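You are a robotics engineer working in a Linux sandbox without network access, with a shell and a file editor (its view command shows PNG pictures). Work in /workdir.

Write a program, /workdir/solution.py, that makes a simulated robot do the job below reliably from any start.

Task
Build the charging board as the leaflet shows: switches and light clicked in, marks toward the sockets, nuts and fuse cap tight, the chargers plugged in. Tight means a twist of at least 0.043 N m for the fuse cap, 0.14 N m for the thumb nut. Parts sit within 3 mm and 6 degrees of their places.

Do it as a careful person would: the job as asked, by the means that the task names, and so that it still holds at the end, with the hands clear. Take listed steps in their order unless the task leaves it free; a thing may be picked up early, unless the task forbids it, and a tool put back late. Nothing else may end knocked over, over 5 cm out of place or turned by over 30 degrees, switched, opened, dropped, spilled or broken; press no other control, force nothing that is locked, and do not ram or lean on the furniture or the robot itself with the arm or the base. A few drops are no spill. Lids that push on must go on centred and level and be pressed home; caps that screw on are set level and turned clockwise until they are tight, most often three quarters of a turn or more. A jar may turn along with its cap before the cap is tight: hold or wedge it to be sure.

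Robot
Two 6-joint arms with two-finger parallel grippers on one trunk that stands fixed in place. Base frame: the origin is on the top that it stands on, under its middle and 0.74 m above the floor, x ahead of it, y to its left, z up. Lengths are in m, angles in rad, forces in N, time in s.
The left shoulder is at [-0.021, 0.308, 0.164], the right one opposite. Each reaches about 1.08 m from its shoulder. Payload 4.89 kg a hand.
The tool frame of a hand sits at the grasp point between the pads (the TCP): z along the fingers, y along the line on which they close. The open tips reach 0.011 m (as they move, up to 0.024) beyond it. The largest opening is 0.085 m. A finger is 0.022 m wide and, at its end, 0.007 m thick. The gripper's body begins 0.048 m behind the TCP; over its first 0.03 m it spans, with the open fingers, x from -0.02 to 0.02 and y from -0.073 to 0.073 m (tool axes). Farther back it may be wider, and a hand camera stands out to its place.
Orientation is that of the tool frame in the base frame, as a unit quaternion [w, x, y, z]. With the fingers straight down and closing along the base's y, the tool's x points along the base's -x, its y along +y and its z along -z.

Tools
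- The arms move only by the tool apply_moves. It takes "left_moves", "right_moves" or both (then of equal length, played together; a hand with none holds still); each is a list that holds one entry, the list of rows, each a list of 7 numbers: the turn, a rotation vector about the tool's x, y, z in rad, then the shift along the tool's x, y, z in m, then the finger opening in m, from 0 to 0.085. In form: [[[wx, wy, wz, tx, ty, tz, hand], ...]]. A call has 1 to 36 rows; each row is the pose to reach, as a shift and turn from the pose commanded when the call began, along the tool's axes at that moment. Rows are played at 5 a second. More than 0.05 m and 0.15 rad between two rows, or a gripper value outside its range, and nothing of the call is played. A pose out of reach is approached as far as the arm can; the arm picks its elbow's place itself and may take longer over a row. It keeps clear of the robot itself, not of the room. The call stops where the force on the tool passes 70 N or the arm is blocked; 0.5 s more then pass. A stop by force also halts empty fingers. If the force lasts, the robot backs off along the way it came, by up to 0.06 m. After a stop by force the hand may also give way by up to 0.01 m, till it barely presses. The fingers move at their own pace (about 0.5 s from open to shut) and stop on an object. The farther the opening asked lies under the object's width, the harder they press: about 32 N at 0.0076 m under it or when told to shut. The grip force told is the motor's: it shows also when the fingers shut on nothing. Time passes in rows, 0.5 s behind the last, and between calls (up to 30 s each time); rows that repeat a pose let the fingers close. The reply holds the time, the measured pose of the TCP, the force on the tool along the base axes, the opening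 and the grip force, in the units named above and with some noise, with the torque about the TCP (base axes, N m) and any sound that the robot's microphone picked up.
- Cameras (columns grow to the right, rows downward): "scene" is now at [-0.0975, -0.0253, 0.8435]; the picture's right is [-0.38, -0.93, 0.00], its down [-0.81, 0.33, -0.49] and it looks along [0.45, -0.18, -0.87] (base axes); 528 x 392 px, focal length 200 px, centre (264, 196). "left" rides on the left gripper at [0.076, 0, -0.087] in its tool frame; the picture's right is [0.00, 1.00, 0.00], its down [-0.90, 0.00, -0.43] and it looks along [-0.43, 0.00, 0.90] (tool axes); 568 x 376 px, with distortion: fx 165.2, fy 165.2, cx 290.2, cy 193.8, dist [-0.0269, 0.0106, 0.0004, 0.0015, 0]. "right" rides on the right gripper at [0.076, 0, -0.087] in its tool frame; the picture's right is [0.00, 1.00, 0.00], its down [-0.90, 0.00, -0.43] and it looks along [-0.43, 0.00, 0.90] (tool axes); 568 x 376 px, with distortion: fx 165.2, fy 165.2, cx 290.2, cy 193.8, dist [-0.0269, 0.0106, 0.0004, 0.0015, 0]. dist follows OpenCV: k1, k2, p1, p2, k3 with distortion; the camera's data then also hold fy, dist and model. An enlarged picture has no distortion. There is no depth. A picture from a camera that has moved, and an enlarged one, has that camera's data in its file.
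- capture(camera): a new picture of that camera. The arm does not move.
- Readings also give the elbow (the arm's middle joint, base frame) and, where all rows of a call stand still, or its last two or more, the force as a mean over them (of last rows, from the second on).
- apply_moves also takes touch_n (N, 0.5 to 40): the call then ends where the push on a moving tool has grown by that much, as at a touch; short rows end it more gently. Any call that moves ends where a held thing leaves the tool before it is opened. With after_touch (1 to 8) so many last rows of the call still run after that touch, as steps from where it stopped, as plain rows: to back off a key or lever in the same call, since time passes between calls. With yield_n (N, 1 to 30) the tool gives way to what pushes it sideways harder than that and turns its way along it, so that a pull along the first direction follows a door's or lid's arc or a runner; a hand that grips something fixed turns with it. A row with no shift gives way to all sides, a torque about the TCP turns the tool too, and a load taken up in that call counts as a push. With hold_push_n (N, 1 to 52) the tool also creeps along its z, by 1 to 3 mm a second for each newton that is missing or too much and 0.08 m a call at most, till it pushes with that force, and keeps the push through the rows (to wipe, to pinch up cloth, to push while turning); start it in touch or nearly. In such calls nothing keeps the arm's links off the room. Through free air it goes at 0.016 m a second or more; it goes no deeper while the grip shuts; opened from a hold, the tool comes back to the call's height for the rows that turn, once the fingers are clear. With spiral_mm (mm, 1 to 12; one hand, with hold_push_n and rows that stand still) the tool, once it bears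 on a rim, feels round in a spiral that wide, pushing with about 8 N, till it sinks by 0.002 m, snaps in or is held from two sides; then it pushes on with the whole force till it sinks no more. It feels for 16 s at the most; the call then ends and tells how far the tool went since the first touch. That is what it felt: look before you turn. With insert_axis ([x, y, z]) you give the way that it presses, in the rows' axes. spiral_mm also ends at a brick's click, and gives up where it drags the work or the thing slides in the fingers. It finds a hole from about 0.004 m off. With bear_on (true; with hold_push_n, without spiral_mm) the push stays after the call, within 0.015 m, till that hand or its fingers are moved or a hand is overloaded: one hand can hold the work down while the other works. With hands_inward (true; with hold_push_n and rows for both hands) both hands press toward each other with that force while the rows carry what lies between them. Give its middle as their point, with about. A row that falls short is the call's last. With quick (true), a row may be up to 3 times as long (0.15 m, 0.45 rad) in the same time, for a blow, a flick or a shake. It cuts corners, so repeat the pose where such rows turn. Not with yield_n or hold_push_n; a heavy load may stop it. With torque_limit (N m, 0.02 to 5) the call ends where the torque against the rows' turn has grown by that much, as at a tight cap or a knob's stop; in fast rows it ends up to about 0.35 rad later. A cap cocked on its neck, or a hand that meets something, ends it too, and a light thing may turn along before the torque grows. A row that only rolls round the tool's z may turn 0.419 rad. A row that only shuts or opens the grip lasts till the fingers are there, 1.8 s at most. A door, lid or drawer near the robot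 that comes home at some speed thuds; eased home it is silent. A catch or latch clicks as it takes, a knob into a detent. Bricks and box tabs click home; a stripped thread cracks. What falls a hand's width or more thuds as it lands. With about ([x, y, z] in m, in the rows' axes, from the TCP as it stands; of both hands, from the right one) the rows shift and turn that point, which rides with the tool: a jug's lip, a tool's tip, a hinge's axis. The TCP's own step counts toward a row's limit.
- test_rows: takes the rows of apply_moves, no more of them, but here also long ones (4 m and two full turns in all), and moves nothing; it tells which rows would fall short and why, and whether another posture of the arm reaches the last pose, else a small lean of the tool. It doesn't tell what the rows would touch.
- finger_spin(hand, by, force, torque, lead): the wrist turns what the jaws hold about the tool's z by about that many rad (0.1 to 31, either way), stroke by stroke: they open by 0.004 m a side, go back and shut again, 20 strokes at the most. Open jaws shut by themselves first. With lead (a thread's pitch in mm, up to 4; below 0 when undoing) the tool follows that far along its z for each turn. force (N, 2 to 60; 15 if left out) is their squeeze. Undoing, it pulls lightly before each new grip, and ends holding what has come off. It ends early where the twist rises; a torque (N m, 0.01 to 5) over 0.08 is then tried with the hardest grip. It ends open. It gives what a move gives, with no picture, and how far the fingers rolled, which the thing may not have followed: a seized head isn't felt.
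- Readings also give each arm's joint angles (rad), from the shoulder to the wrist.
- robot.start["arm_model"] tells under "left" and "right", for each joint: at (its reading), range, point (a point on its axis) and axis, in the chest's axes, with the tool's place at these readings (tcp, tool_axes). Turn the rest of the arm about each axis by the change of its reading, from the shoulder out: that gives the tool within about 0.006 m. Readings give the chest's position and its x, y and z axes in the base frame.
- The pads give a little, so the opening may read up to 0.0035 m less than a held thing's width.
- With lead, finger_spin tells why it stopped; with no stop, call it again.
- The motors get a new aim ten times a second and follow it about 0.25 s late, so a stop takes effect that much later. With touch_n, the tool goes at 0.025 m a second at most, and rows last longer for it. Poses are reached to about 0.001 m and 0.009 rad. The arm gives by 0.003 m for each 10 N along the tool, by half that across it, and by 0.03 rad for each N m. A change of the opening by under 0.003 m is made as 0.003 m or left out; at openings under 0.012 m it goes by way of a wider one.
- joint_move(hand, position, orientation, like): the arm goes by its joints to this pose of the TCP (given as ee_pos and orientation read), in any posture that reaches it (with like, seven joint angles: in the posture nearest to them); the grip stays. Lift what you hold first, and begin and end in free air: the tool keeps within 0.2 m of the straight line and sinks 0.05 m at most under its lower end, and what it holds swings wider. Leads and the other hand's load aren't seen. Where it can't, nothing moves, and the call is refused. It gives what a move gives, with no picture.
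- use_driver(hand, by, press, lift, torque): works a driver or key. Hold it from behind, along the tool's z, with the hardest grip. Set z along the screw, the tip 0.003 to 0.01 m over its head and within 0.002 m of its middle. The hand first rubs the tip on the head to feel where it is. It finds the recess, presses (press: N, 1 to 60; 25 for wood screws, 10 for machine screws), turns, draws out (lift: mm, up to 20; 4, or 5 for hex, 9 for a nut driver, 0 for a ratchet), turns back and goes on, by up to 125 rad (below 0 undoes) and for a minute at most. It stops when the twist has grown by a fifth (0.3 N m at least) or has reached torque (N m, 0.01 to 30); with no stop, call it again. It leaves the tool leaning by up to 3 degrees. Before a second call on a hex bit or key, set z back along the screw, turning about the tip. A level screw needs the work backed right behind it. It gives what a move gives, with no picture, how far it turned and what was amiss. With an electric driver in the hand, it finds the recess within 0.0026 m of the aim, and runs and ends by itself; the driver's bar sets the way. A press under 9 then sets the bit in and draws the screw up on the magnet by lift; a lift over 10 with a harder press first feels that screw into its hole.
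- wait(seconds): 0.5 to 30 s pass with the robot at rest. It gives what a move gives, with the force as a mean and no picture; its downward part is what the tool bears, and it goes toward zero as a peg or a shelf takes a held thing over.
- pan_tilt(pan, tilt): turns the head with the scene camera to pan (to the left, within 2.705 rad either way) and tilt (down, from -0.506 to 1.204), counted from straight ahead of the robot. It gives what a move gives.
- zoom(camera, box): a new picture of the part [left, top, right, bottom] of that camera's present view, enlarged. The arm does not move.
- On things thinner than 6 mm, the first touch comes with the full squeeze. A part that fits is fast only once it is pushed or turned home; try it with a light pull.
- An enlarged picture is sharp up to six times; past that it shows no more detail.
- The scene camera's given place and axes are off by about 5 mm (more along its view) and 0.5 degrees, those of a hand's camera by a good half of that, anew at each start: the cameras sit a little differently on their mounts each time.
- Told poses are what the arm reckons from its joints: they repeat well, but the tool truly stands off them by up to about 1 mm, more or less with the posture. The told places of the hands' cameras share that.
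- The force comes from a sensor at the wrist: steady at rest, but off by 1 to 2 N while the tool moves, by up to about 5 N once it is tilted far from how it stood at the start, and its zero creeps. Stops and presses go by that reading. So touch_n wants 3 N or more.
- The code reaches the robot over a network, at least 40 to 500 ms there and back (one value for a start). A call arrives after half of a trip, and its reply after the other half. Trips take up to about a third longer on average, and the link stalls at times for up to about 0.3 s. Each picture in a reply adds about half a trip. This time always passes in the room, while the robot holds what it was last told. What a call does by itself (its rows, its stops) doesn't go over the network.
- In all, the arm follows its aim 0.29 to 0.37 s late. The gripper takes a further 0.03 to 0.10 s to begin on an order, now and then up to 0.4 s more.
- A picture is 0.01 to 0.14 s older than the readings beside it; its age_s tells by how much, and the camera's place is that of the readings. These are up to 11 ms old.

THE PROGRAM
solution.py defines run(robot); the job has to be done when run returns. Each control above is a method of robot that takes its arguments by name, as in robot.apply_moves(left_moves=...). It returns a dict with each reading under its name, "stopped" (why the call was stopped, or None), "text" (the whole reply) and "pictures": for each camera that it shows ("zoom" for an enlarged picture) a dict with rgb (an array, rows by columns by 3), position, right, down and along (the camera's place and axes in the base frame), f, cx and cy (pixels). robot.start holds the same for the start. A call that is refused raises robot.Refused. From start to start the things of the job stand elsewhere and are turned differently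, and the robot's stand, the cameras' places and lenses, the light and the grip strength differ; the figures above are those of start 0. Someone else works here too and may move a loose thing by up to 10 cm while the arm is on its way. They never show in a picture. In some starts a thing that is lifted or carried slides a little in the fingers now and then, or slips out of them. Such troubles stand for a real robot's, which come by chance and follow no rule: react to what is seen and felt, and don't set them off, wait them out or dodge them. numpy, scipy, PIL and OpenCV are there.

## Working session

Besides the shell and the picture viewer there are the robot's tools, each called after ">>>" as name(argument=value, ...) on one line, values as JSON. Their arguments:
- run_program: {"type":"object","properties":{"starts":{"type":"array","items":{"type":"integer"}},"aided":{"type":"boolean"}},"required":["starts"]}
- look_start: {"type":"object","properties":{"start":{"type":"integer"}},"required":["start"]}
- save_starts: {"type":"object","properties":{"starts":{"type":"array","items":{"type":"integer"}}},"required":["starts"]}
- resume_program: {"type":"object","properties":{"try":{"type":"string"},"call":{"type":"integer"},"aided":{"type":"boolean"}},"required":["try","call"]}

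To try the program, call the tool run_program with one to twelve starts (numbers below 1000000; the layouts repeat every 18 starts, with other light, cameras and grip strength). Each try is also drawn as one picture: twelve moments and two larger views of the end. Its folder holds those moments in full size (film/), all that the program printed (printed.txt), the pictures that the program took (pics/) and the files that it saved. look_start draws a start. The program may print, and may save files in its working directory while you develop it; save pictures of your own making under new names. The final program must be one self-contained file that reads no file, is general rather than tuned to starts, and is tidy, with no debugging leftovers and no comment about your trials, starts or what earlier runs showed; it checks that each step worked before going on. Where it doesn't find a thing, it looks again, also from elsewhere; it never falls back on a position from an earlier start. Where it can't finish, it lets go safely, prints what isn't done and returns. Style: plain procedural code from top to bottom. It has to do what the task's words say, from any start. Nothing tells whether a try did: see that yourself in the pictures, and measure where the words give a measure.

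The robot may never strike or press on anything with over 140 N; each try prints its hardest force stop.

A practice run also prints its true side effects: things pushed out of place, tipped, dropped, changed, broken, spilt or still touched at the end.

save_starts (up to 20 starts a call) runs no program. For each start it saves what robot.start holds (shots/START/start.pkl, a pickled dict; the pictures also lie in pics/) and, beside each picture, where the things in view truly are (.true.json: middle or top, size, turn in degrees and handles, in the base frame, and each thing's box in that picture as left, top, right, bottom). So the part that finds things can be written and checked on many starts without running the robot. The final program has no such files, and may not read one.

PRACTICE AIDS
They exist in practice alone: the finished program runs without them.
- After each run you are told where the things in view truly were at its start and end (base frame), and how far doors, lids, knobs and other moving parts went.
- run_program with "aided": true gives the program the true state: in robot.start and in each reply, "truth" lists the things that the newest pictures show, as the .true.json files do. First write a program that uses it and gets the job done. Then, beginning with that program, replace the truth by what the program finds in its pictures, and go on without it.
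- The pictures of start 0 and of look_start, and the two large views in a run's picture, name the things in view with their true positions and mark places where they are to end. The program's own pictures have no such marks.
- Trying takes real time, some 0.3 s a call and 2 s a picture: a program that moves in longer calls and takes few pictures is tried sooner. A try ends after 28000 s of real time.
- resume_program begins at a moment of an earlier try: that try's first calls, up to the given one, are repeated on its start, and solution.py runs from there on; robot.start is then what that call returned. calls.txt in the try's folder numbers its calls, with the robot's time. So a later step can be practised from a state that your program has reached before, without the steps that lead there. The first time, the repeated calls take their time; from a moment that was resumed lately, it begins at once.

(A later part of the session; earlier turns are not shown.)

```bash
cd /workdir; cat src/40_*.py src/45_*.py
```

```text
# ---------------------------------------------------------------- the arms and what they must keep clear of
# A posture is (heading, reach, height, pitch, bend, roll): the first joint, the TCP's place in the arm's plane,
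# the wrist's pitch in that plane, and the last two joints. The left arm is the mirror image of the right one.

HANDS = ("left", "right")
MIRROR = {"left": np.array([1.0, -1, 1]), "right": np.ones(3)}
FOOT = np.array([0.06, -0.42, 0.0])
SHOULDER = FOOT + 0.164 * EZ
UPPER, FORE, OFFSET, WRIST, TOOL = 0.425, 0.392, 0.134, 0.1, 0.2421
WIDEST = 0.085
PACE = np.array([2.4, 4.5, 4.5, 1.4, 1.4, 1.4])
MAST = [(shift(0, 0, 0.02), np.array([0.051, 0.051, 0.02]), 0.051),
        (shift(0, 0, 0.06), np.array([0.045, 0.035, 0.03]), 0.02),
        (shift(-0.028, 0, 0.097), np.array([0.096, 0.026, 0.011]), 0.0),
        (shift(-0.087, 0, 0.45) @ spin(EY, -0.204), np.array([0.02, 0.02, 0.36]), 0.02),
        (shift(-0.14, 0, 0.85), np.array([0.1, 0.1, 0.08]), 0.1)]
MAST += [(pose(FOOT * MIRROR[hand] + 0.02 * EZ), np.array([0.077, 0.077, 0.02]), 0.077) for hand in HANDS]


def other(hand):
    return HANDS[hand == "left"]


def tip_reach(opening):
    """How far the finger tips stand beyond the TCP."""
    return np.sqrt(0.0575 ** 2 - (opening / 2 - 0.0055) ** 2) - 0.033


def postures(hand, tools):
    """The postures that give these tool poses."""
    tools = np.reshape(tools, (-1, 4, 4))
    place, x, z = (tools[:, :3, k] * MIRROR[hand] for k in (3, 0, 2))
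    wrist = place - TOOL * z - FOOT
    spread = np.maximum(np.hypot(wrist[:, 0], wrist[:, 1]), OFFSET)
    heading = (np.arctan2(wrist[:, 1], wrist[:, 0]) - np.arcsin(OFFSET / spread) + PI) % (2 * PI) - PI
    out = np.stack([np.cos(heading), np.sin(heading), 0 * heading], axis=1)
    pitch = np.arctan2(-np.sum(z * out, axis=1), -z[:, 2])
    bend = np.arccos(np.clip(np.sum(z * np.cross(EZ, out), axis=1), -1, 1))
    zero = np.outer(np.sin(pitch), EZ) - np.cos(pitch)[:, None] * out
    roll = np.arctan2(np.sum(x * np.cross(z, zero), axis=1), np.sum(x * zero, axis=1))
    return np.stack([heading, np.sum((place - FOOT) * out, axis=1), place[:, 2], pitch, bend, roll], axis=1)


def arm(hand, postures_):
    """For each posture: the tool's pose, the links as capsules (start, end, radius), and whether the joints allow it."""
    heading, reach, height, pitch, bend, roll = np.reshape(postures_, (-1, 6)).T[:, :, None]
    out = np.cos(heading) * EX + np.sin(heading) * EY
    side = np.cross(EZ, out)
    ahead = np.cos(pitch) * out - np.sin(pitch) * EZ
    z = np.cos(bend) * side - np.sin(bend) * (np.sin(pitch) * out + np.cos(pitch) * EZ)
    x = -np.cos(roll) * ahead - np.sin(roll) * np.cross(z, ahead)
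    place = FOOT + reach * out + (OFFSET + TOOL * np.cos(bend)) * side + height * EZ
    wrist = place - TOOL * z
    knee = wrist - WRIST * ahead - OFFSET * side
    far, high = np.sum((knee - SHOULDER) * out, axis=1, keepdims=True), (knee - SHOULDER)[:, 2:]
    fold = np.arccos(np.clip((far ** 2 + high ** 2 - UPPER ** 2 - FORE ** 2) / (2 * UPPER * FORE), -1, 1))
    lift = np.arctan2(far, high) - np.arctan2(FORE * np.sin(fold), UPPER + FORE * np.cos(fold))
    elbow = SHOULDER + UPPER * (np.sin(lift) * out + np.cos(lift) * EZ)
    joints = np.hstack([heading, lift, fold, lift + fold - pitch, bend, roll, far + WRIST * np.cos(pitch)])
    allowed = np.all((joints > (-2.92, -1.6, 0.25, -1.1, 0.35, -3.02, 0.07)) & (joints < (2.92, 1.9, 2.72, 4.7, 2.8, 3.02, 2)), axis=1)
    links = [(FOOT + 0 * out, SHOULDER + 0.02 * EZ + 0 * out, 0.064),
             (SHOULDER + 0.04 * side, SHOULDER + 0.158 * side, 0.062),
             (SHOULDER + 0.138 * side, elbow + 0.138 * side, 0.052),
             (elbow + 0.02 * side, elbow + 0.15 * side, 0.062),
             (elbow + 0.007 * side, knee + 0.007 * side, 0.042),
             (knee - 0.013 * side, knee + 0.127 * side, 0.042),
             (wrist - 0.11 * ahead, wrist + 0.01 * ahead, 0.042),
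             (wrist - 0.02 * z, wrist + 0.1 * z, 0.042)]
    mirror = MIRROR[hand]
    x, z = x * mirror, z * mirror
    tools = np.tile(np.eye(4), (len(x), 1, 1))
    tools[:, :3] = np.stack([x, np.cross(z, x), z, place * mirror], axis=2)
    return tools, [(a * mirror, b * mirror, radius) for a, b, radius in links], allowed


def effort(a, b):
    """About how many seconds an arm needs between postures."""
    return np.linalg.norm((a - b) * PACE, axis=-1)


def hand_balls(opening):
    """The gripper as balls (x, y, z, radius) in the tool frame."""
    tip, y = tip_reach(opening), opening / 2
    lever = np.array([0.057 + 0.1 * opening, -0.062 - 0.29 * opening])
    knuckle = np.array([y + 0.025, tip - 0.048])
    finger = [(x, y + 0.0035, tip - z, 0.0035) for x in (-0.0075, -0.0025, 0.0025, 0.0075) for z in (0.0035, 0.009, 0.016, 0.024, 0.032)]
    finger += [(x, y + d, tip, 0.0) for x in (-0.011, 0.011) for d in (0, 0.007)]
    finger += [(x, y + 0.009, tip - z, 0.004) for x in (-0.004, 0.004) for z in (0.01, 0.018, 0.027)]
    finger += [(x, y + 0.01, tip - 0.044, 0.009) for x in (-0.009, 0.009)]
    finger += [(x, 0.5 * y + 0.011, 0.5 * tip - 0.061, 0.009) for x in (-0.012, 0.012)]
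    finger += [(x, *(knuckle + (lever - knuckle) * k), 0.0085) for x in (-0.007, 0.007) for k in (0, 0.33, 0.67, 1)]
    finger += [(0, 0.012, -0.067, 0.02), (0, 0.024, -0.085, 0.021)]
    body = [(0, 0, -0.122, 0.041), (0.026, 0, -0.108, 0.013), (0.082, 0, -0.098, 0.021), (0.055, 0, -0.112, 0.012),
            (-0.041, 0, -0.095, 0.022), (-0.041, 0, -0.112, 0.022)]
    return np.vstack([finger, np.array(finger) * (1, -1, 1, 1), body])


def load_balls(kind, grip):
    """A held thing as balls in the tool frame; grip is its pose in that frame."""
    balls = []
    for frame, half, _ in MODELS[kind]["boxes"]:
        radius = min(half.min(), 0.004)
        step = 0.02 if kind in LARGE else 0.014
        axes = [np.linspace(radius - h, h - radius, int(2 * (h - radius) / step) + 2) for h in half]
        points = np.unique(np.stack(np.meshgrid(*axes), axis=-1).reshape(-1, 3), axis=0)
        balls += [(*point, radius) for point in carry(grip @ frame, points)]
    return np.array(balls)


def boxes_of(things):
    """Boxes (frame, half size, corner radius) round these things."""
    return [(thing["T"] @ frame, half, corner) for thing in things for frame, half, corner in MODELS[thing["kind"]]["boxes"]]


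def all_but(*skipped):
    return [thing for thing in state["things"] if not any(thing is o for o in skipped)]


def box_gaps(balls, boxes, within=0.04):
    """For each set of balls (set, ball, 4), its least gap to the boxes, up to within."""
    gaps = np.full(len(balls), within)
    if not len(boxes) or not len(balls):
        return gaps
    frames, halves = np.array([box[0] for box in boxes]), np.array([box[1] for box in boxes])
    extents = np.einsum("nij,nj->ni", np.abs(frames[:, :3, :3]), halves) + within
    lows, highs = frames[:, :3, 3] - extents, frames[:, :3, 3] + extents
    low, high = balls[..., :3] - balls[..., 3:], balls[..., :3] + balls[..., 3:]
    near = np.all((low.min(1)[:, None] < highs) & (high.max(1)[:, None] > lows), axis=2)
    for k in np.flatnonzero(near.any(0)):
        sets = np.flatnonzero(near[:, k])
        i, j = np.nonzero(low[sets, :, 2] < highs[k, 2])
        chosen, corner = balls[sets[i], j], boxes[k][2]
        q = np.abs((chosen[:, :3] - frames[k, :3, 3]) @ frames[k, :3, :3]) - halves[k] + (corner, corner, 0)
        flat = np.hypot(np.maximum(q[:, 0], 0), np.maximum(q[:, 1], 0)) + np.minimum(q[:, :2].max(1), 0) - corner
        gap = np.hypot(np.maximum(flat, 0), np.maximum(q[:, 2], 0)) + np.minimum(np.maximum(flat, q[:, 2]), 0)
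        np.minimum.at(gaps, sets[i], gap - chosen[:, 3])
    return gaps


def capsule_gaps(balls, capsules):
    """For each set of balls, its least gap to the capsules (one for all sets, or one for each)."""
    gaps = np.full(max([len(balls)] + [len(a) for a, _, _ in capsules]), np.inf)
    for a, b, radius in capsules:
        axis, offset = (b - a)[:, None], balls[..., :3] - a[:, None]
        along = np.clip(np.sum(offset * axis, axis=2) / np.sum(axis * axis, axis=2), 0, 1)
        gaps = np.minimum(gaps, (np.linalg.norm(offset - along[..., None] * axis, axis=2) - balls[..., 3]).min(1) - radius)
    return gaps


def placed(tools, balls):
    """Balls of the tool frame, for each tool pose."""
    points = np.einsum("nij,kj->nki", tools[:, :3, :3], balls[:, :3]) + tools[:, None, :3, 3]
    return np.concatenate([points, np.broadcast_to(balls[None, :, 3:], (*points.shape[:2], 1))], axis=2)


def link_balls(links):
    balls = []
    for a, b, radius in links:
        for k in np.linspace(0, 1, int(np.linalg.norm(b[0] - a[0]) / (0.7 * radius)) + 2):
            balls.append(np.hstack([a + (b - a) * k, np.full((len(a), 1), radius)]))
    return np.stack(balls, axis=1)


def whole_arm(hand, postures_):
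    """An arm with its empty hand, as capsules."""
    tools, links, _ = arm(hand, postures_)
    ends = [((0, 0, -0.1), (0, 0, -0.03), 0.045), ((0, -0.05, -0.06), (0, 0.05, -0.06), 0.045),
            ((0, -0.04, -0.005), (0, 0.04, -0.005), 0.03), ((-0.04, 0, -0.1), (0.08, 0, -0.1), 0.028)]
    return links + [(tools[:, :3] @ (*a, 1), tools[:, :3] @ (*b, 1), radius) for a, b, radius in ends]


def slack(hand, postures_, gripper, boxes, beside, margin, load=None, rest_margin=0.0):
    """By how much each posture keeps more than the needed room; below zero it is not to be taken.

    The gripper's balls keep margin from the table and the boxes, and those of a load keep rest_margin.
    Everything keeps a fixed room from the wall, the mast, its own arm and the capsules beside,
    and away from postures that the robot has turned down.
    """
    postures_ = np.reshape(postures_, (-1, 6))
    result = np.full(len(postures_), -1.0)
    allowed = np.flatnonzero(arm(hand, postures_)[2])
    for first in range(0, len(allowed), 300):
        chosen = allowed[first:first + 300]
        tools, links, _ = arm(hand, postures_[chosen])
        fingers, upper, lower = placed(tools, gripper), link_balls(links[1:4]), link_balls(links[4:])
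        limbs = np.concatenate([upper, lower], axis=1)
        gaps = [box_gaps(fingers, boxes) - margin, (fingers[..., 2] - fingers[..., 3]).min(1) - margin,
                box_gaps(limbs, boxes) - max(margin, 0.012), (limbs[..., 2] - limbs[..., 3]).min(1) - 0.012]
        if load is not None:
            carried = placed(tools, load)
            gaps += [box_gaps(carried, boxes) - rest_margin, (carried[..., 2] - carried[..., 3]).min(1) - rest_margin]
            fingers = np.concatenate([fingers, carried], axis=1)
        everything = np.concatenate([fingers, limbs], axis=1)
        gaps += [box_gaps(everything, state["room"]) - 0.02, box_gaps(fingers, MAST) - 0.004, box_gaps(limbs, MAST) - 0.018,
                 capsule_gaps(everything, beside) - 0.025, capsule_gaps(lower, links[:2]) - 0.034,
                 capsule_gaps(link_balls(links[6:]), links[2:3]) - 0.034, capsule_gaps(fingers, links[:3]) - 0.027,
                 capsule_gaps(fingers, links[4:6]) - 0.02]
        gaps += [0.1 * (effort(postures_[chosen], barred) - 0.12) for barred in state["barred"][hand]]
        result[chosen] = np.min(gaps, axis=0)
    return result


# ---------------------------------------------------------------- moving

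CRUISE = 0.072
ROOM = 0.012


def note_reply(reply):
    """Keep the newest readings, and move what the hands hold along with them."""
    state["reply"] = {**state["reply"], "stopped": None, **reply}
    for hand in HANDS:
        if hand + "_ee_pos" in reply:
            w, x, y, z = reply[hand + "_orientation"]
            note_tool(hand, pose(reply[hand + "_ee_pos"], Rotation.from_quat([x, y, z, w]).as_matrix()))
    return state["reply"]


def note_tool(hand, T):
    state["tool"][hand] = T
    if hand in state["held"]:
        state["held"][hand]["T"] = T @ state["held"][hand]["grip"]


def call(control, **arguments):
    return note_reply(getattr(state["robot"], control)(**arguments))


def tool(hand):
    return state["tool"][hand]


def posture(hand):
    return postures(hand, tool(hand))[0]


def gap(hand):
    """The measured opening of the fingers."""
    return float(np.clip(state["reply"][hand + "_opening"], 0, WIDEST))


def raised(T, height):
    return shift(0, 0, height) @ T


def line(A, B, step=0.02, swing=0.1):
    """Poses on the straight way from A to B."""
    change = np.concatenate([B[:3, 3] - A[:3, 3], turn_vector(B @ inverse(A))])
    count = int(max(np.linalg.norm(change[:3]) / step, np.linalg.norm(change[3:]) / swing)) + 1
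    return [nudged(A, change * (k + 1) / count) for k in range(count)]


def rows_to(hand, tools):
    steps = inverse(tool(hand)) @ np.array(tools)
    return np.array([(*turn_vector(step), *step[:3, 3], state["opening"][hand]) for step in steps])


def play(hand, tools, opening=None, **options):
    """Lead the tool through these poses; gives why it was stopped, or None."""
    if opening is not None:
        state["opening"][hand] = float(np.clip(opening, 0, WIDEST))
    stopped = None
    while len(tools) and not stopped:
        tools = line(tool(hand), tools[0], 0.047, 0.14) + tools[1:]
        rows = rows_to(hand, tools[:36])
        jumps = np.flatnonzero(np.linalg.norm(np.diff(rows[:, :3], axis=0), axis=1) > 0.148)
        rows = rows[:jumps[0] + 1] if len(jumps) else rows
        stopped = call("apply_moves", **{hand + "_moves": [rows.tolist()]}, **options)["stopped"]
        if not options and apart(tool(hand), tools[len(rows) - 1])[0] > 0.015:
            stopped = stopped or "it fell short"
        tools = tools[len(rows):]
    return stopped


def accepted(hand, tools):
    """Ask the robot whether it can lead the tool through these poses, and bar a posture that it turns down."""
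    tools = tools[::-len(tools) // 36][::-1]
    found = re.search(r"\(row (\d+)", call("test_rows", **{hand + "_moves": [rows_to(hand, tools).tolist()]})["text"])
    if found:
        state["barred"][hand].append(postures(hand, tools[int(found[1]) - 1])[0])
    return not found


def set_fingers(hand, opening):
    """Open or shut the fingers where they stand."""
    play(hand, [tool(hand)], opening)


def stump(hand):
    """The part of an arm that cannot get out of the way, as capsules."""
    return arm(hand, np.zeros(6))[1][:1]


def transit_slack(hand, postures_, gripper, load, boxes, beside):
    """Like slack, for postures on the way: these keep more room, and the hand stays above loose things."""
    balls = gripper if load is None else np.vstack([gripper, load])
    tools = arm(hand, postures_)[0]
    lowest = (tools[:, 2, :3] @ balls[:, :3].T + tools[:, 2, 3:] - balls[:, 3]).min(1)
    return np.minimum(slack(hand, postures_, gripper, boxes, beside, ROOM, load, ROOM), lowest - state["cruise"])


def between(a, b, step=0.05):
    """Postures on the straight way from a to b."""
    count = int(np.abs((b - a) * PACE).max() / step) + 1
    return a + (b - a) * np.arange(1, count + 1)[:, None] / count


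def find_way(start, goal, room):
    """The corners of a short way between two postures on which room(postures) is not negative, or None."""
    def free(a, b):
        way = between(a, b)
        needed = cramped * np.clip(1.5 - np.abs((way - start) * PACE).max(1) / 0.4, 0, 1.05)
        return all(np.all(room(way[::-stride]) >= needed[::-stride]) for stride in (6, 1))

    cramped = min(room(start)[0], 0)
    if free(start, goal):
        return [start, goal]
    random = np.random.default_rng(0)
    for spread in (0.3, 1.0, 2.0):
        nodes = start + (goal - start) * np.clip(random.uniform(-0.3, 1.3, (400, 1)), 0, 1)
        nodes += random.normal(size=(400, 6)) * spread * (0.3, 0.15, 0, 0.3, 0.3, 0.5) * random.uniform(size=(400, 1))
        nodes[:, 2] += random.uniform(0, 0.15 + 0.15 * spread, 400)
        nodes = np.vstack([start, goal, nodes[room(nodes) > 0.005][:100]])
        costs = effort(nodes[:, None], nodes) + 0.2
        checked = set()
        for _ in range(250):
            lengths, before = dijkstra(costs, indices=0, return_predecessors=True)
            if np.isinf(lengths[1]):
                break
            way = [1]
            while way[0]:
                way.insert(0, before[way[0]])
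            for leg in zip(way, way[1:]):
                if leg not in checked and not free(*nodes[list(leg)]):
                    costs[leg] = costs[leg[::-1]] = np.inf
                    break
                checked.add(leg)
            else:
                return list(nodes[way])
    return None


def way_rows(hand, corners):
    """Tool poses along a way, as far apart as rows may be, with a rest at each corner."""
    rows = []
    for a, b in zip(corners, corners[1:]):
        tools = arm(hand, np.vstack([a, between(a, b, 0.02)]))[0]
        steps = [max(np.array(apart(A, B)) / (0.044, 0.13)) for A, B in zip(tools, tools[1:])]
        covered = np.concatenate([[0], np.cumsum(steps)])
        shares = np.interp(np.linspace(0, covered[-1], int(covered[-1]) + 2)[1:], covered, np.linspace(0, 1, len(covered)))
        leg = list(arm(hand, a + (b - a) * shares[:, None])[0])
        rows += leg + leg[-1:]
    return rows


def rise(hand, low, room):
    """The lowest pose straight above low from which the hand can travel."""
    tops = [raised(low, height) for height in np.arange(0, 0.25, 0.01)]
    gaps = room(postures(hand, tops))
    return tops[np.argmax(np.minimum(gaps, 0.002))]


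def perches(hand):
    """Postures in which an idle arm can wait, the nearest first."""
    now = posture(hand)
    grid = np.array([(heading, reach, height, 0, PI / 2, np.clip(now[5], -2.8, 2.8)) for heading in np.arange(-2.8, 2.81, 0.2)
                     for reach in (0.25, 0.4, 0.55, 0.7) for height in (0.35, 0.5)])
    grid = grid[slack(hand, grid, hand_balls(WIDEST), boxes_of(state["things"]), whole_arm(other(hand), posture(other(hand))), 0.03) > 0]
    return grid[np.argsort(effort(grid, now))]


def make_room(hand, tools):
    """Move this arm, if need be, out of the way of the other one, which is to pass through these poses."""
    swept = link_balls(whole_arm(other(hand), postures(other(hand), tools))).reshape(1, -1, 4)
    if capsule_gaps(swept, whole_arm(hand, posture(hand))[1:])[0] > 0.035:
        return True
    choices = perches(hand)
    gaps = capsule_gaps(swept, whole_arm(hand, choices)[1:])
    order = np.argsort(effort(choices, posture(hand)) + 80 * np.maximum(0.1 - gaps, 0))
    return any(perch(hand, choices[k]) for k in order[gaps[order] > 0.025][:6])


def back_off(hand):
    """Draw an arm away from the other one's side."""
    choices = perches(hand)
    away = arm(hand, choices)[0][:, 1, 3] * -MIRROR[hand][1]
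    any(perch(hand, choices[k]) for k in np.argsort(effort(choices, posture(hand)) + 30 * np.maximum(0.35 - away, 0))[:6])


def route(hand, goal, beside):
    """Tool poses from here straight up and across, to the lowest pose over goal that is fit for travel; or None."""
    load = state["held"].get(hand)
    gripper = hand_balls(gap(hand) if load else max(gap(hand), state["opening"][hand]))
    balls, boxes = load and load_balls(load["kind"], load["grip"]), boxes_of(all_but(load))

    def room(postures_):
        return transit_slack(hand, postures_, gripper, balls, boxes, beside)

    here = tool(hand)
    first, last = rise(hand, here, room), rise(hand, goal, room)
    corners = find_way(*postures(hand, [first, last]), room)
    if corners is None:
        return None
    up = line(here, first) + [first] if apart(here, first)[0] > 0.002 else []
    return up + way_rows(hand, corners)


def follow(hand, tools, opening=None):
    stopped = play(hand, tools, opening)
    distance, angle = apart(tool(hand), tools[-1])
    if stopped or distance > 0.01 or angle > 0.06:
        raise RuntimeError(f"the {hand} arm did not arrive: {stopped or 'it fell short'}")


def perch(hand, goal):
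    """Move an idle arm to a posture, round the other arm as it stands; tells whether there was a way."""
    tools = route(hand, arm(hand, goal)[0][0], whole_arm(other(hand), posture(other(hand))))
    if not tools or not accepted(hand, tools):
        return False
    follow(hand, tools)
    return True


def travel(hand, goal):
    """Bring the tool over goal; the other arm makes room for that, and for the way down."""
    for _ in range(5):
        tools = route(hand, goal, stump(other(hand)))
        if tools is None:
            break
        if not make_room(other(hand), tools + [goal]):
            back_off(hand)
        elif accepted(hand, tools):
            state["busy"] = hand
            return follow(hand, tools)
    state["barred"][hand].append(postures(hand, goal)[0])
    raise RuntimeError(f"the {hand} arm finds no way")


def lower(hand, goal, touch=5.0):
    """Go level till over goal, then gently down to it or to a touch; gives how far above it the tool ended."""
    over = raised(goal, max(tool(hand)[2, 3] - goal[2, 3], 0))
    play(hand, line(tool(hand), over) + line(over, goal) + [goal], touch_n=touch)
    return tool(hand)[2, 3] - goal[2, 3]


def lift(hand, height):
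    follow(hand, line(tool(hand), raised(tool(hand), height)))
```

```bash
cd /workdir; cat src/50_*.py src/55_*.py
```

```text
# ---------------------------------------------------------------- pictures

POLE = [(np.array([a]), np.array([b]), radius) for a, b, radius in (
    ((0, 0, 0.01), (0, 0, 0.04), 0.056), ((-0.105, 0, 0.097), (0.045, 0, 0.097), 0.033), ((-0.015, 0, 0.1), (-0.14, 0, 0.7), 0.025))]


def told_view(raw):
    """The camera's pose as the robot tells it."""
    axes = np.stack([raw["right"], raw["down"], raw["along"]], axis=1)
    return pose(raw["position"], Rotation.from_matrix(axes).as_matrix())


def view(picture):
    """The camera's true pose, as far as it is known."""
    return picture["told"] @ state["mount"][picture["camera"]]


def project(picture, points):
    """Pixel places of points."""
    v = carry(inverse(view(picture)), points)
    return v[..., :2] / np.maximum(v[..., 2:], 1e-3) * picture["f"] + picture["centre"]


def unproject(picture, pixels, height=0.0):
    """The points at that height that these pixels show."""
    T = view(picture)
    flat = (np.asarray(pixels) - picture["centre"]) / picture["f"]
    rays = flat @ T[:3, :2].T + T[:3, 2]
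    return T[:3, 3] + rays * (height - T[2, 3]) / np.minimum(rays[..., 2:], -0.02)


def robot_depth(picture):
    """For each pixel, how far off it shows the robot itself; far where it does not."""
    balls = [link_balls(POLE)[0]] + [np.column_stack([drum(60, y, (120, 18)), np.full(24, 0.024)]) for y in (-420, 420)]
    for hand in HANDS:
        balls += [link_balls(arm(hand, posture(hand))[1])[0] + (0, 0, 0, 0.012),
                  placed(tool(hand)[None], hand_balls(gap(hand)))[0] + (0, 0, 0, 0.0015 if hand == picture["camera"] else 0.012)]
    balls = np.vstack(balls)
    v = carry(inverse(view(picture)), balls[:, :3])
    reach = np.linalg.norm(v, axis=1)
    depth = np.full(picture["rgb"].shape[:2], 9, np.float32)
    for k in np.argsort(-reach):
        if v[k, 2] > balls[k, 3] + 0.002:
            axis = v[k] / reach[k]
            across = np.cross(axis, EY) / np.linalg.norm(np.cross(axis, EY))
            ring = drum(0, 0, (2000 * balls[k, 3] * reach[k] / np.sqrt(reach[k] ** 2 - balls[k, 3] ** 2), 0))
            rim = carry(view(picture), v[k] + ring[:, :2] @ [across, np.cross(axis, across)])
            cv2.fillConvexPoly(depth, np.clip(project(picture, rim), -9999, 9999).round().astype(np.int32), float(reach[k]))
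    return depth


def prepare(camera, raw):
    """A camera's picture with what the matching needs."""
    picture = {"camera": camera, "told": told_view(raw), "rgb": raw["rgb"], "f": raw["f"],
               "centre": np.array([raw["cx"], raw["cy"]]) - 0.5,
               "root": cv2.GaussianBlur(np.sqrt(raw["rgb"].astype(np.float32)), (0, 0), 0.9)}
    picture["robot"] = robot_depth(picture)
    return picture


def take(hand, points):
    """A picture from a hand's camera, enlarged to show these points."""
    raw = state["robot"].start["pictures"][hand]
    size = np.array(raw["rgb"].shape[1::-1])
    v = carry(inverse(tool(hand) @ state["eye"][hand]), points)
    flat = np.clip(v[:, :2] / np.maximum(v[:, 2:], 0.01), -2, 2)
    pixels = flat * (1 + raw["dist"][0] * np.minimum(np.sum(flat ** 2, axis=1, keepdims=True), 1)) * raw["f"] + (raw["cx"], raw["cy"])
    pixels = np.clip(pixels, 0, size)
    half = size / 2 * np.clip(np.max((np.ptp(pixels, axis=0) + 8) / size), 1 / 6, 0.9)
    middle = np.clip((pixels.min(0) + pixels.max(0)) / 2, half, size - half)
    box = np.concatenate([middle - half, middle + half]).round().astype(int).tolist()
    raw = call("zoom", camera=hand, box=box)["pictures"]["zoom"]
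    note_tool(hand, told_view(raw) @ inverse(state["eye"][hand]))
    return prepare(hand, raw)


def outline(thing, margin=0.0):
    """Points round a thing."""
    points = carry(thing["T"], MODELS[thing["kind"]]["hull"])
    return (points[:, None] + margin * np.array([EX, -EX, EY, -EY])).reshape(-1, 3) if margin else points


def cast(things, eye, targets):
    """For rays from eye through targets: where each first meets a thing, as a share of the way, and the colour there."""
    nearest, colours = np.full(len(targets), np.inf), np.full(len(targets), GREY)
    reach = np.linalg.norm(targets - eye, axis=1)
    ways = (targets - eye) / reach[:, None]
    for thing in things:
        model, local = MODELS[thing["kind"]], carry(inverse(thing["T"]), eye)
        towards = carry(thing["T"], model["middle"]) - eye
        aimed = np.flatnonzero(towards @ towards - np.maximum(ways @ towards, 0) ** 2 < model["radius"] ** 2)
        if not len(aimed):
            continue
        rays = ways[aimed] @ thing["T"][:3, :3]
        for planes, colour, (middle, radius) in zip(model["planes"], model["colours"], model["bounds"]):
            near = np.flatnonzero((middle - local) @ (middle - local) - (rays @ (middle - local)) ** 2 < radius ** 2)
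            if not len(near):
                continue
            heights = planes[:, :3] @ local + planes[:, 3]
            closing = -(planes[:, :3] / np.where(np.abs(heights) < 1e-9, 1e-9, heights)[:, None]) @ rays[near].T
            enter = closing[heights > 0].min(0, initial=1e9)
            leave = closing[heights <= 0].max(0, initial=0)
            near = aimed[near]
            hit = (enter > leave) & (enter * reach[near] * np.minimum(nearest[near], 1e6) > 1)
            nearest[near[hit]] = 1 / (enter[hit] * reach[near[hit]])
            colours[near[hit]] = colour
    return nearest, colours


# ---------------------------------------------------------------- fitting things to the edges in pictures

def visible_edges(picture, thing, others, most=600):
    """A thing's edge samples in view: points and tangents in its own frame, and the colour step due across each."""
    eye, T = view(picture)[:3, 3], thing["T"]
    edges = MODELS[thing["kind"]]["edges"]
    front = [np.sum((edges[:, :3] - carry(inverse(T), eye)) * edges[:, k:k + 3], axis=1) < 0 for k in (6, 9)]
    edges = edges[(front[0] != front[1]) | (front[0] & (edges[:, 12] > 0))]
    pixels = project(picture, carry(T, edges[:, :3])).round().astype(int)
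    inside = np.all((pixels > 4) & (pixels < np.array(picture["rgb"].shape[1::-1]) - 5), axis=1)
    edges, pixels = edges[inside], pixels[inside]
    edges = edges[picture["robot"][pixels[:, 1], pixels[:, 0]] > np.linalg.norm(carry(T, edges[:, :3]) - eye, axis=1)]
    edges = edges[np.linspace(0, len(edges) - 1, min(most, len(edges))).astype(int)]
    points = carry(T, edges[:, :3])
    across = np.cross(points - eye, edges[:, 3:6] @ T[:3, :3].T)
    reach, lengths = np.linalg.norm(points - eye, axis=1), np.linalg.norm(across, axis=1)
    across *= (np.maximum(0.4 * MM, 0.8 * reach / picture["f"]) / np.maximum(lengths, 1e-9))[:, None]
    others = [o for o in others if o is not thing]
    depth, colours = (a.reshape(3, -1) for a in cast([thing] + others, eye, np.vstack([points, points + across, points - across])))
    beside = cast(others, eye, np.vstack([points + 3 * across, points - 3 * across]))[0].reshape(2, -1).min(0)
    keep = ((1 - depth[0]) * reach < 0.6 * MM) & ((1 - beside) * reach < 4 * MM) & (lengths > 0.25 * reach)
    step = np.sqrt(PALETTE[colours[1]]) - np.sqrt(PALETTE[colours[2]])
    return edges[keep, :3], edges[keep, 3:6], step[keep]


def find_edges(picture, T, edges, reach):
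    """For each edge sample: its normal in the picture, the offset along it to the best edge within reach pixels, and its strength."""
    points, tangents, step = edges
    pixels = project(picture, carry(T, points))
    along = project(picture, carry(T, points + 1e-4 * tangents)) - pixels
    normals = along[:, ::-1] * (-1, 1) / np.maximum(np.linalg.norm(along, axis=1, keepdims=True), 1e-9)
    offsets = np.arange(-reach - 1, reach + 1.01, 0.5)
    spots = (pixels + offsets[:, None, None] * normals).astype(np.float32)
    profile = cv2.remap(picture["root"], spots[..., 0], spots[..., 1], cv2.INTER_LINEAR, borderMode=cv2.BORDER_REPLICATE)
    change, size = profile[2:] - profile[:-2], np.linalg.norm(step, axis=1)
    signed, plain = np.sum(change * step, axis=2) / np.maximum(size, 1e-6), np.linalg.norm(change, axis=2)
    strength = np.where(size > 1.5, np.maximum(signed, 0.3 * plain), 0.6 * plain)
    peak = (strength[1:-1] >= strength[:-2]) & (strength[1:-1] > strength[2:])
    merit = np.sqrt(strength[1:-1]) * peak * np.exp(-(offsets[2:-2, None] / reach) ** 2)
    best, n = merit.argmax(0) + 1, np.arange(len(pixels))
    a, b, c = strength[best - 1, n], strength[best, n], strength[best + 1, n]
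    fine = np.clip(0.25 * (a - c) / np.minimum(a - 2 * b + c, -1e-9), -0.25, 0.25)
    return normals, offsets[best + 1] + fine, b * (merit.max(0) > 0)


def edge_terms(picture, thing, edges, reach):
    """The offsets to the picture's edges, their weights, and how they answer to a shift and turn of the thing."""
    normals, offsets, strength = find_edges(picture, thing["T"], edges, reach)
    T, points = view(picture), carry(thing["T"], edges[0])
    v = carry(inverse(T), points)
    slope = np.column_stack([normals, -np.sum(normals * v[:, :2], axis=1) / v[:, 2]]) * picture["f"] / v[:, 2:] @ T[:3, :3].T
    weights = np.minimum(strength / 0.35, 1) * (strength > 0.06) / (1 + (offsets / (0.25 * reach)) ** 2) ** 2 / 4
    of_thing = np.hstack([slope, np.cross(points - thing["T"][:3, 3], slope)])
    of_camera = -np.hstack([slope @ T[:3, :3], np.cross(points - T[:3, 3], slope) @ T[:3, :3]])
    return offsets, weights, of_thing, of_camera


def flat(slide=0.01, swing=0.2):
    """The freedom of a thing that rests on a level top: each row is a likely shift and turn."""
    return np.diag([slide, slide, 0, 0, 0, swing])[[0, 1, 5]]


def fit(pictures, loose, error, others, mount=0.0):
    """Move things, given as (thing, freedom), till their edges lie on those of the pictures.

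    They may be off by error to begin with. With mount, the pictures' camera is set right too.
    """
    bounds = np.cumsum([6 + 3 * len(pictures)] + [len(freedom) for _, freedom in loose])
    total = np.zeros(bounds[-1])
    play_of_mount, wobble = mount * np.array([1, 1, 1, 2, 2, 2]), 0.1 * mount
    for turn_ in range(9):
        normal, pull = np.eye(len(total)), -total
        if turn_ % 3 == 0:
            edges = [[visible_edges(picture, thing, others) for thing, _ in loose] for picture in pictures]
        for i, picture in enumerate(pictures):
            for k, (thing, freedom) in enumerate(loose):
                if len(edges[i][k][0]) < 6:
                    continue
                scale = picture["f"] / np.linalg.norm(thing["T"][:3, 3] - view(picture)[:3, 3])
                reach = np.ceil(np.clip(1.5 * error * scale * 0.65 ** turn_, 2, 40))
                offsets, weights, of_thing, of_camera = edge_terms(picture, thing, edges[i][k], reach)
                terms = np.hstack([of_camera * play_of_mount, of_camera[:, :3] * wobble, of_thing @ freedom.T])
                which = np.r_[:6, 6 + 3 * i:9 + 3 * i, bounds[k]:bounds[k + 1]]
                normal[np.ix_(which, which)] += terms.T @ (terms * weights[:, None])
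                pull[which] += terms.T @ (weights * offsets)
        change = np.linalg.solve(normal, pull)
        total += change
        poses = [nudged(thing["T"], change[bounds[k]:bounds[k + 1]] @ freedom) for k, (thing, freedom) in enumerate(loose)]
        for (thing, _), T in zip(loose, poses):
            place(thing, T)
        if mount:
            camera = pictures[0]["camera"]
            state["mount"][camera] = state["mount"][camera] @ nudged(np.eye(4), change[:6] * play_of_mount)
            for i, picture in enumerate(pictures):
                picture["told"] = picture["told"] @ pose(change[6 + 3 * i:9 + 3 * i] * wobble)


def in_view(picture, thing):
    """The share of a thing that the picture shows."""
    points = outline(thing)
    depth = pixels_at(picture["robot"], project(picture, points)[None])[0]
    return np.mean(depth > np.linalg.norm(points - view(picture)[:3, 3], axis=1))


def support(picture, thing, others):
    """The share of a thing's clear edges that the picture bears out; zero if too few are in view."""
    edges = visible_edges(picture, thing, others)
    clear = np.linalg.norm(edges[2], axis=1) > 2.5
    if clear.sum() < 12:
        return 0.0
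    scale = picture["f"] / np.linalg.norm(thing["T"][:3, 3] - view(picture)[:3, 3])
    allowed = max(1.0, max(0.5 * MM, 0.007 * MODELS[thing["kind"]]["radius"]) * scale)
    _, offsets, strength = find_edges(picture, thing["T"], [part[clear] for part in edges], np.ceil(2 * allowed))
    return np.mean((np.abs(offsets) < allowed) & (strength > 0.2))


def place(thing, T):
    """Give a thing a new pose; what is fitted to it goes along."""
    for part in state["things"]:
        if part.get("on") is thing:
            place(part, T @ inverse(thing["T"]) @ part["T"])
    thing["T"] = T
    for hand, held in state["held"].items():
        if held is thing:
            thing["grip"] = inverse(tool(hand)) @ T


# ---------------------------------------------------------------- finding things by their colours

def tones(rgb, grey):
    """Lightness, warmth and greenness of colours, counted from the table's grey."""
    r, g, b = np.moveaxis(np.log((np.asarray(rgb, np.float32) + 12) / (np.asarray(grey, np.float32) + 12)), -1, 0)
    return np.stack([(r + g + b) / 3, (r - b) / 2, g - (r + b) / 2], axis=-1)


def pixels_at(image, pixels, outside=0):
    pixels = pixels.astype(np.float32)
    return cv2.remap(image, pixels[..., 0], pixels[..., 1], cv2.INTER_LINEAR, borderValue=outside)


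def grid(columns, rows):
    return np.stack(np.meshgrid(columns, rows), axis=-1)


def expected(picture, things, pixels):
    """The colours that these things would give the pixels, and the heights at which they would."""
    eye = view(picture)[:3, 3]
    share, colours = cast(things, eye, unproject(picture, pixels.reshape(-1, 2)))
    return colours.reshape(pixels.shape[:-1]), eye[2] * (1 - np.minimum(share, 1)).reshape(pixels.shape[:-1])


def even_out(picture):
    """Give a picture its tones, freed of the light's strength and colour."""
    height, width = picture["rgb"].shape[:2]
    pixels = grid(np.arange(4, width, 8), np.arange(4, height, 8))
    colours = expected(picture, state["things"], pixels)[0]
    greys = np.log((pixels_at(cv2.blur(picture["rgb"].astype(np.float32), (5, 5)), pixels) + 12) / (PALETTE[colours] + 12))
    usable = (pixels_at(picture["robot"], pixels) > 8.9) & (inside_table(unproject(picture, pixels)) > 0)
    trust = usable * np.select([colours == GREY, colours == WHITE, colours == BROWN], [1, 0.1, 0.03]) + 1e-6
    x, y = np.moveaxis(pixels / width - 0.5, -1, 0)
    terms = np.stack([1 + 0 * x, x, y, x * x, x * y, y * y], axis=-1)
    field = np.median(greys[trust >= np.sort(trust, axis=None)[-150]], axis=0)
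    for tolerance in (0.3, 0.2, 0.15):
        weighted = terms * (trust / (1 + np.sum(((greys - field) / tolerance) ** 2, axis=2)) ** 3)[..., None]
        stiffness = np.diag([0, 1, 1, 1, 1, 1]) * (0.001 * weighted[..., 0].sum() + 0.2)
        field = terms @ np.linalg.solve(np.tensordot(weighted, terms, ((0, 1), (0, 1))) + stiffness, np.tensordot(weighted, greys, ((0, 1), (0, 1))))
    picture["tones"] = tones(picture["rgb"], cv2.resize(np.exp(field) * (PALETTE[GREY] + 12) - 12, (width, height)))


def likeness(seen):
    """How well tones answer to each colour of the palette, from 0 down to -4; shade may darken them."""
    hues, light = tones(PALETTE, PALETTE[GREY])[:, 1:], seen[..., :1]
    off = (seen[..., None, 1:] - hues) / (0.03 + 0.25 * np.abs(hues) + 0.03 * np.clip(-light, 0, 2)[..., None])
    return -np.minimum(np.maximum(DARKEST - light, 0) / 0.28 + (np.maximum(light - LIGHTEST, 0) / 0.17) ** 2
                       + np.sum(off ** 2, axis=-1) / 2, 4)


def gains(picture, pixels, step, things, height):
    """At each of these pixels, step apart: how much better each colour would explain it than the things do.

    Also whether the pixel tells anything. What is sought stands on the table and is at most of this height.
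    """
    if "tones" not in picture:
        even_out(picture)
    fits = likeness(pixels_at(cv2.blur(picture["tones"], (int(step) | 1,) * 2), pixels))
    colours, heights = expected(picture, things, pixels)
    gain = fits - np.take_along_axis(fits, colours[..., None], axis=2)
    gain *= np.where((colours != GREY)[..., None] & (gain > 0), 0.4, 1)
    over_table = np.maximum(inside_table(unproject(picture, pixels)), inside_table(unproject(picture, pixels, height))) > -0.01
    seen = (pixels_at(picture["robot"], pixels) > 8.9) & (heights < height + 0.02)
    return (np.where(over_table[..., None], gain, -0.5) * seen[..., None]).astype(np.float32), seen


def grain(image, faint):
    """The direction of an image's edges, as vectors of twice the angle; about one long where the step is over faint."""
    gx, gy = (cv2.Sobel(image, cv2.CV_32F, *order) / 8 for order in ((1, 0), (0, 1)))
    field = np.stack([np.sum(gx * gx - gy * gy, axis=2), np.sum(2 * gx * gy, axis=2)], axis=-1)
    return field / (np.linalg.norm(field, axis=2, keepdims=True) + faint ** 2)


def sharp_edges(picture, pixels, step):
    """The grain of the picture at these pixels, step apart, without the soft edges of shadows."""
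    if "grain" not in picture:
        root = picture["root"]
        picture["grain"] = grain(root, 0.2) * np.linalg.norm(grain(root - cv2.GaussianBlur(root, (0, 0), 2), 0.15), axis=2, keepdims=True)
    field = pixels_at(cv2.blur(picture["grain"], (int(2 * step) | 1,) * 2), pixels) * max(step, 1.5) * 0.8
    return np.float32(field / np.maximum(np.linalg.norm(field, axis=2, keepdims=True), 1))


def middle_of(thing):
    return carry(thing["T"], MODELS[thing["kind"]]["middle"])


def slid_to(picture, thing, pixel):
    """The thing slid on its level till its middle shows at the pixel."""
    middle = middle_of(thing)
    return dict(thing, T=shift(*unproject(picture, pixel, middle[2]) - middle) @ thing["T"])


def locate(picture, pixel, guesses, span, others, cells=14):
    """The guesses, each slid to where it explains the picture best within span of the pixel; the best comes first.

    A guess's score grows with its gain, its area and the edges that it meets; its fill is the mean gain,
    and seen the share of it that is in view.
    """
    guesses = [slid_to(picture, guess, pixel) for guess in guesses]
    scale = picture["f"] / np.linalg.norm(middle_of(guesses[0]) - view(picture)[:3, 3])
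    extents = [np.abs(project(picture, outline(guess)) - pixel).max() for guess in guesses]
    step = max(max(extents) / cells, 1.0)
    play_ = int(span * scale / step + 0.5)
    steps = np.arange(-cells - play_, cells + play_ + 1) * step
    pixels = pixel + grid(steps, steps)
    gain, seen = gains(picture, pixels, step, others, max(outline(guess)[:, 2].max() for guess in guesses))
    edges = sharp_edges(picture, pixels, step) * seen[..., None]
    results = []
    for guess, extent in zip(guesses, extents):
        spare = max(cells - int(extent / step) - 1, 0)
        wide, narrow = (slice(k, len(steps) - k) for k in (spare, spare + play_))
        colours = expected(picture, [guess], pixels[narrow, narrow])[0]
        scores = np.zeros((2 * play_ + 1,) * 2, np.float32)
        for colour in set(np.unique(colours)) - {GREY}:
            scores += cv2.matchTemplate(gain[wide, wide, colour], np.float32(colours == colour), cv2.TM_CCORR)
        due = grain(np.sqrt(PALETTE[colours]), 0.5)
        met = cv2.matchTemplate(edges[wide, wide], due, cv2.TM_CCORR)
        owed = cv2.matchTemplate(np.float32(seen[wide, wide]), np.linalg.norm(due, axis=2), cv2.TM_CCORR)
        merits = np.maximum(scores, 0) * np.maximum(met, 1) * (np.maximum(met, 1) / (owed + 5))
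        row, column = np.unravel_index(merits.argmax(), merits.shape)
        shown = seen[wide, wide][row:row + len(colours), column:column + len(colours)][colours != GREY]
        results.append(dict(slid_to(picture, guess, pixel + (np.array([column, row]) - play_) * step),
                            score=merits[row, column] * (step / scale) ** 3 * guess["odds"],
                            fill=scores[row, column] / max(shown.sum(), 1), seen=shown.sum() / max(len(shown), 1)))
    return sorted(results, key=lambda result: -result["score"])


def rested(kind, T, top=0.0):
    """The pose T lowered or raised till the thing rests at the height top."""
    return raised(T, top + FEET * (kind == "base") - carry(T, MODELS[kind]["hull"])[:, 2].min())


def guesses_for(kind, top=0.0):
    """The ways in which such a thing may rest on a top of this height."""
    if kind in FURNITURE:
        lies = [] if top else [(np.eye(4), 1)]
    else:
        lies = [(np.eye(4), 0.4 if kind in CHARGERS else 1), (spin(EY, PI), 0.6), (spin(EY, PI / 2), 1 if kind in LYING else 0.6)]
        lies += [] if kind in ROUND else [(spin(EX, PI / 2), 0.7)]
    lies = [(rested(kind, T, top), odds * (0.6 if top else 1)) for T, odds in lies]
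    if kind in CHARGERS and top == RACK_TOP:
        lies[0] = (shift(0, 0, top), 1)
    yaws = np.linspace(0, 2 * PI, 48 if kind in LARGE else 16, endpoint=False)
    return [{"kind": kind, "T": spin(EZ, yaw) @ T, "odds": odds} for T, odds in lies
            for yaw in (yaws[:1] if kind in ROUND and abs(T[2, 2]) > 0.9 else yaws)]


def twins(thing):
    """The poses in which a thing would show about the same outline."""
    kind, T = thing["kind"], thing["T"]
    if kind in ROUND:
        turns = [np.eye(4), spin(EY, PI)]
    else:
        quarters = (0,) if kind in ("leaflet", "rack", "stand") else (0, 2) if kind in LARGE + ("small switch",) else range(4)
        turns = [spin(EZ, k * PI / 2) for k in quarters]
    about, lowest = pose(MODELS[kind]["boxes"][0][0][:3, 3] if kind in CHARGERS else MODELS[kind]["middle"]), outline(thing)[:, 2].min()
    lowest -= FEET * (kind == "base")
    poses = [T @ about @ change for change in turns]
    if kind in CHARGERS and abs(T[2, 2]) < 0.5:
        poses = [nudged(P, (0, 0, 0, 0, 0, k * PI / 2)) for P in poses for k in range(4)]
    return [rested(kind, P @ inverse(about), lowest) for P in poses]


def pin_down(picture, guesses, error, others):
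    """Fit each guess to the picture's edges, and give the one that the picture bears out best."""
    results = []
    for guess in guesses:
        guess = dict(guess)
        fit([picture], [(guess, flat())], error, others)
        guess.update(locate(picture, project(picture, middle_of(guess)), [guess], 0, others, 30)[0], support=support(picture, guess, others))
        results.append(guess)
    return max(results, key=lambda result: result["score"] * (result["support"] + 0.01))


def identify(picture, pixel, guesses, span, others):
    """What lies at the pixel, and how, if it is one of the guesses; else None."""
    short = {}
    for found in locate(picture, pixel, guesses, span, others):
        if found["fill"] > 0.4 and found["seen"] > 0.25:
            short.setdefault((found["kind"], round(found["T"][2, 2]), round(found["T"][2, 3] / 0.015)), found)
    finer = []
    for found in list(short.values())[:4]:
        radius = MODELS[found["kind"]]["radius"]
        near = [dict(found, T=nudged(found["T"], (0, 0, 0, 0, 0, yaw))) for yaw in np.linspace(-0.2, 0.2, 7)]
        finer.append(locate(picture, project(picture, middle_of(found)), near, 0.15 * radius, others, 20)[0])
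    if not finer:
        return None
    found = pin_down(picture, finer, 0.08 * radius + 0.001, others)
    alike = [locate(picture, project(picture, middle_of(twin)), [twin], 0.005, others, 20)[0]
             for twin in (dict(found, T=T) for T in twins(found))]
    found = pin_down(picture, [found] + sorted(alike, key=lambda twin: -twin["score"])[:4], 0.002, others)
    inside = placed(found["T"][None], load_balls(found["kind"], np.eye(4)))
    roomy = box_gaps(inside, boxes_of(others) + MAST)[0] > -0.008
    return found if roomy and inside_table(middle_of(found)) > 0.01 and found["fill"] > 0.6 and found["support"] > 0.55 else None


def of_kind(kind):
    return [thing for thing in state["things"] if thing["kind"] == kind]


def forget(thing):
    state["things"] = [o for o in all_but(thing) if o.get("on") is not thing]


def discover(picture, kinds, tries):
    """Explain what is new in the picture by such things of these kinds as are missing."""
    size = max(MODELS[kind]["radius"] for kind in kinds)
    step = max(size / 16 * picture["f"] / view(picture)[2, 3], 2)
    pixels = grid(*(np.arange(0, n, step) for n in picture["rgb"].shape[1::-1]))
    fresh = np.ones(pixels.shape[:2], np.uint8)
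    gain = None
    while tries:
        missing = [kind for kind in kinds if len(of_kind(kind)) < COUNTS[kind]]
        if not missing:
            return
        if gain is None:
            gain = gains(picture, pixels, step, state["things"], max(MODELS[kind]["hull"][:, 2].max() for kind in kinds))[0]
        colours = [colour for kind in missing for colour in MODELS[kind]["colours"][:1 if kind in LARGE else None]]
        news = cv2.GaussianBlur(gain[..., colours].max(2, initial=0), (0, 0), 5 if kinds[0] in LARGE else 2) * fresh
        row, column = np.unravel_index(news.argmax(), news.shape)
        if news.max() < 0.5:
            return
        pixel = pixels[row, column]
        guesses = [guess for top in tops_at(picture, pixel) for kind in missing for guess in guesses_for(kind, top)]
        found = identify(picture, pixel, guesses, 0.7 * size, state["things"])
        if found:
            state["things"].append(found)
            gain = None
        else:
            patches = cv2.connectedComponents(np.uint8(news > 0.6 * news.max()))[1]
            fresh[cv2.dilate(np.uint8(patches == patches[row, column]), np.ones((7, 7))) > 0] = 0
            tries -= 1


def tops_at(picture, pixel):
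    """The heights of the tops on which something may rest that shows at this pixel."""
    covered = any("on" in cover for cover in of_kind("cover"))
    tops = [0.0]
    for kind, top in (("base", BASE_TOP + 0.006 * covered), ("rack", RACK_TOP), ("cover", 0.006)):
        for thing in of_kind(kind):
            point = carry(inverse(thing["T"]), unproject(picture, pixel, top + 0.015))
            if "on" not in thing and np.all(np.abs(point[:2]) < MODELS[kind]["hull"][:, :2].max(0) + 0.015):
                tops.append(top)
    return tops
```

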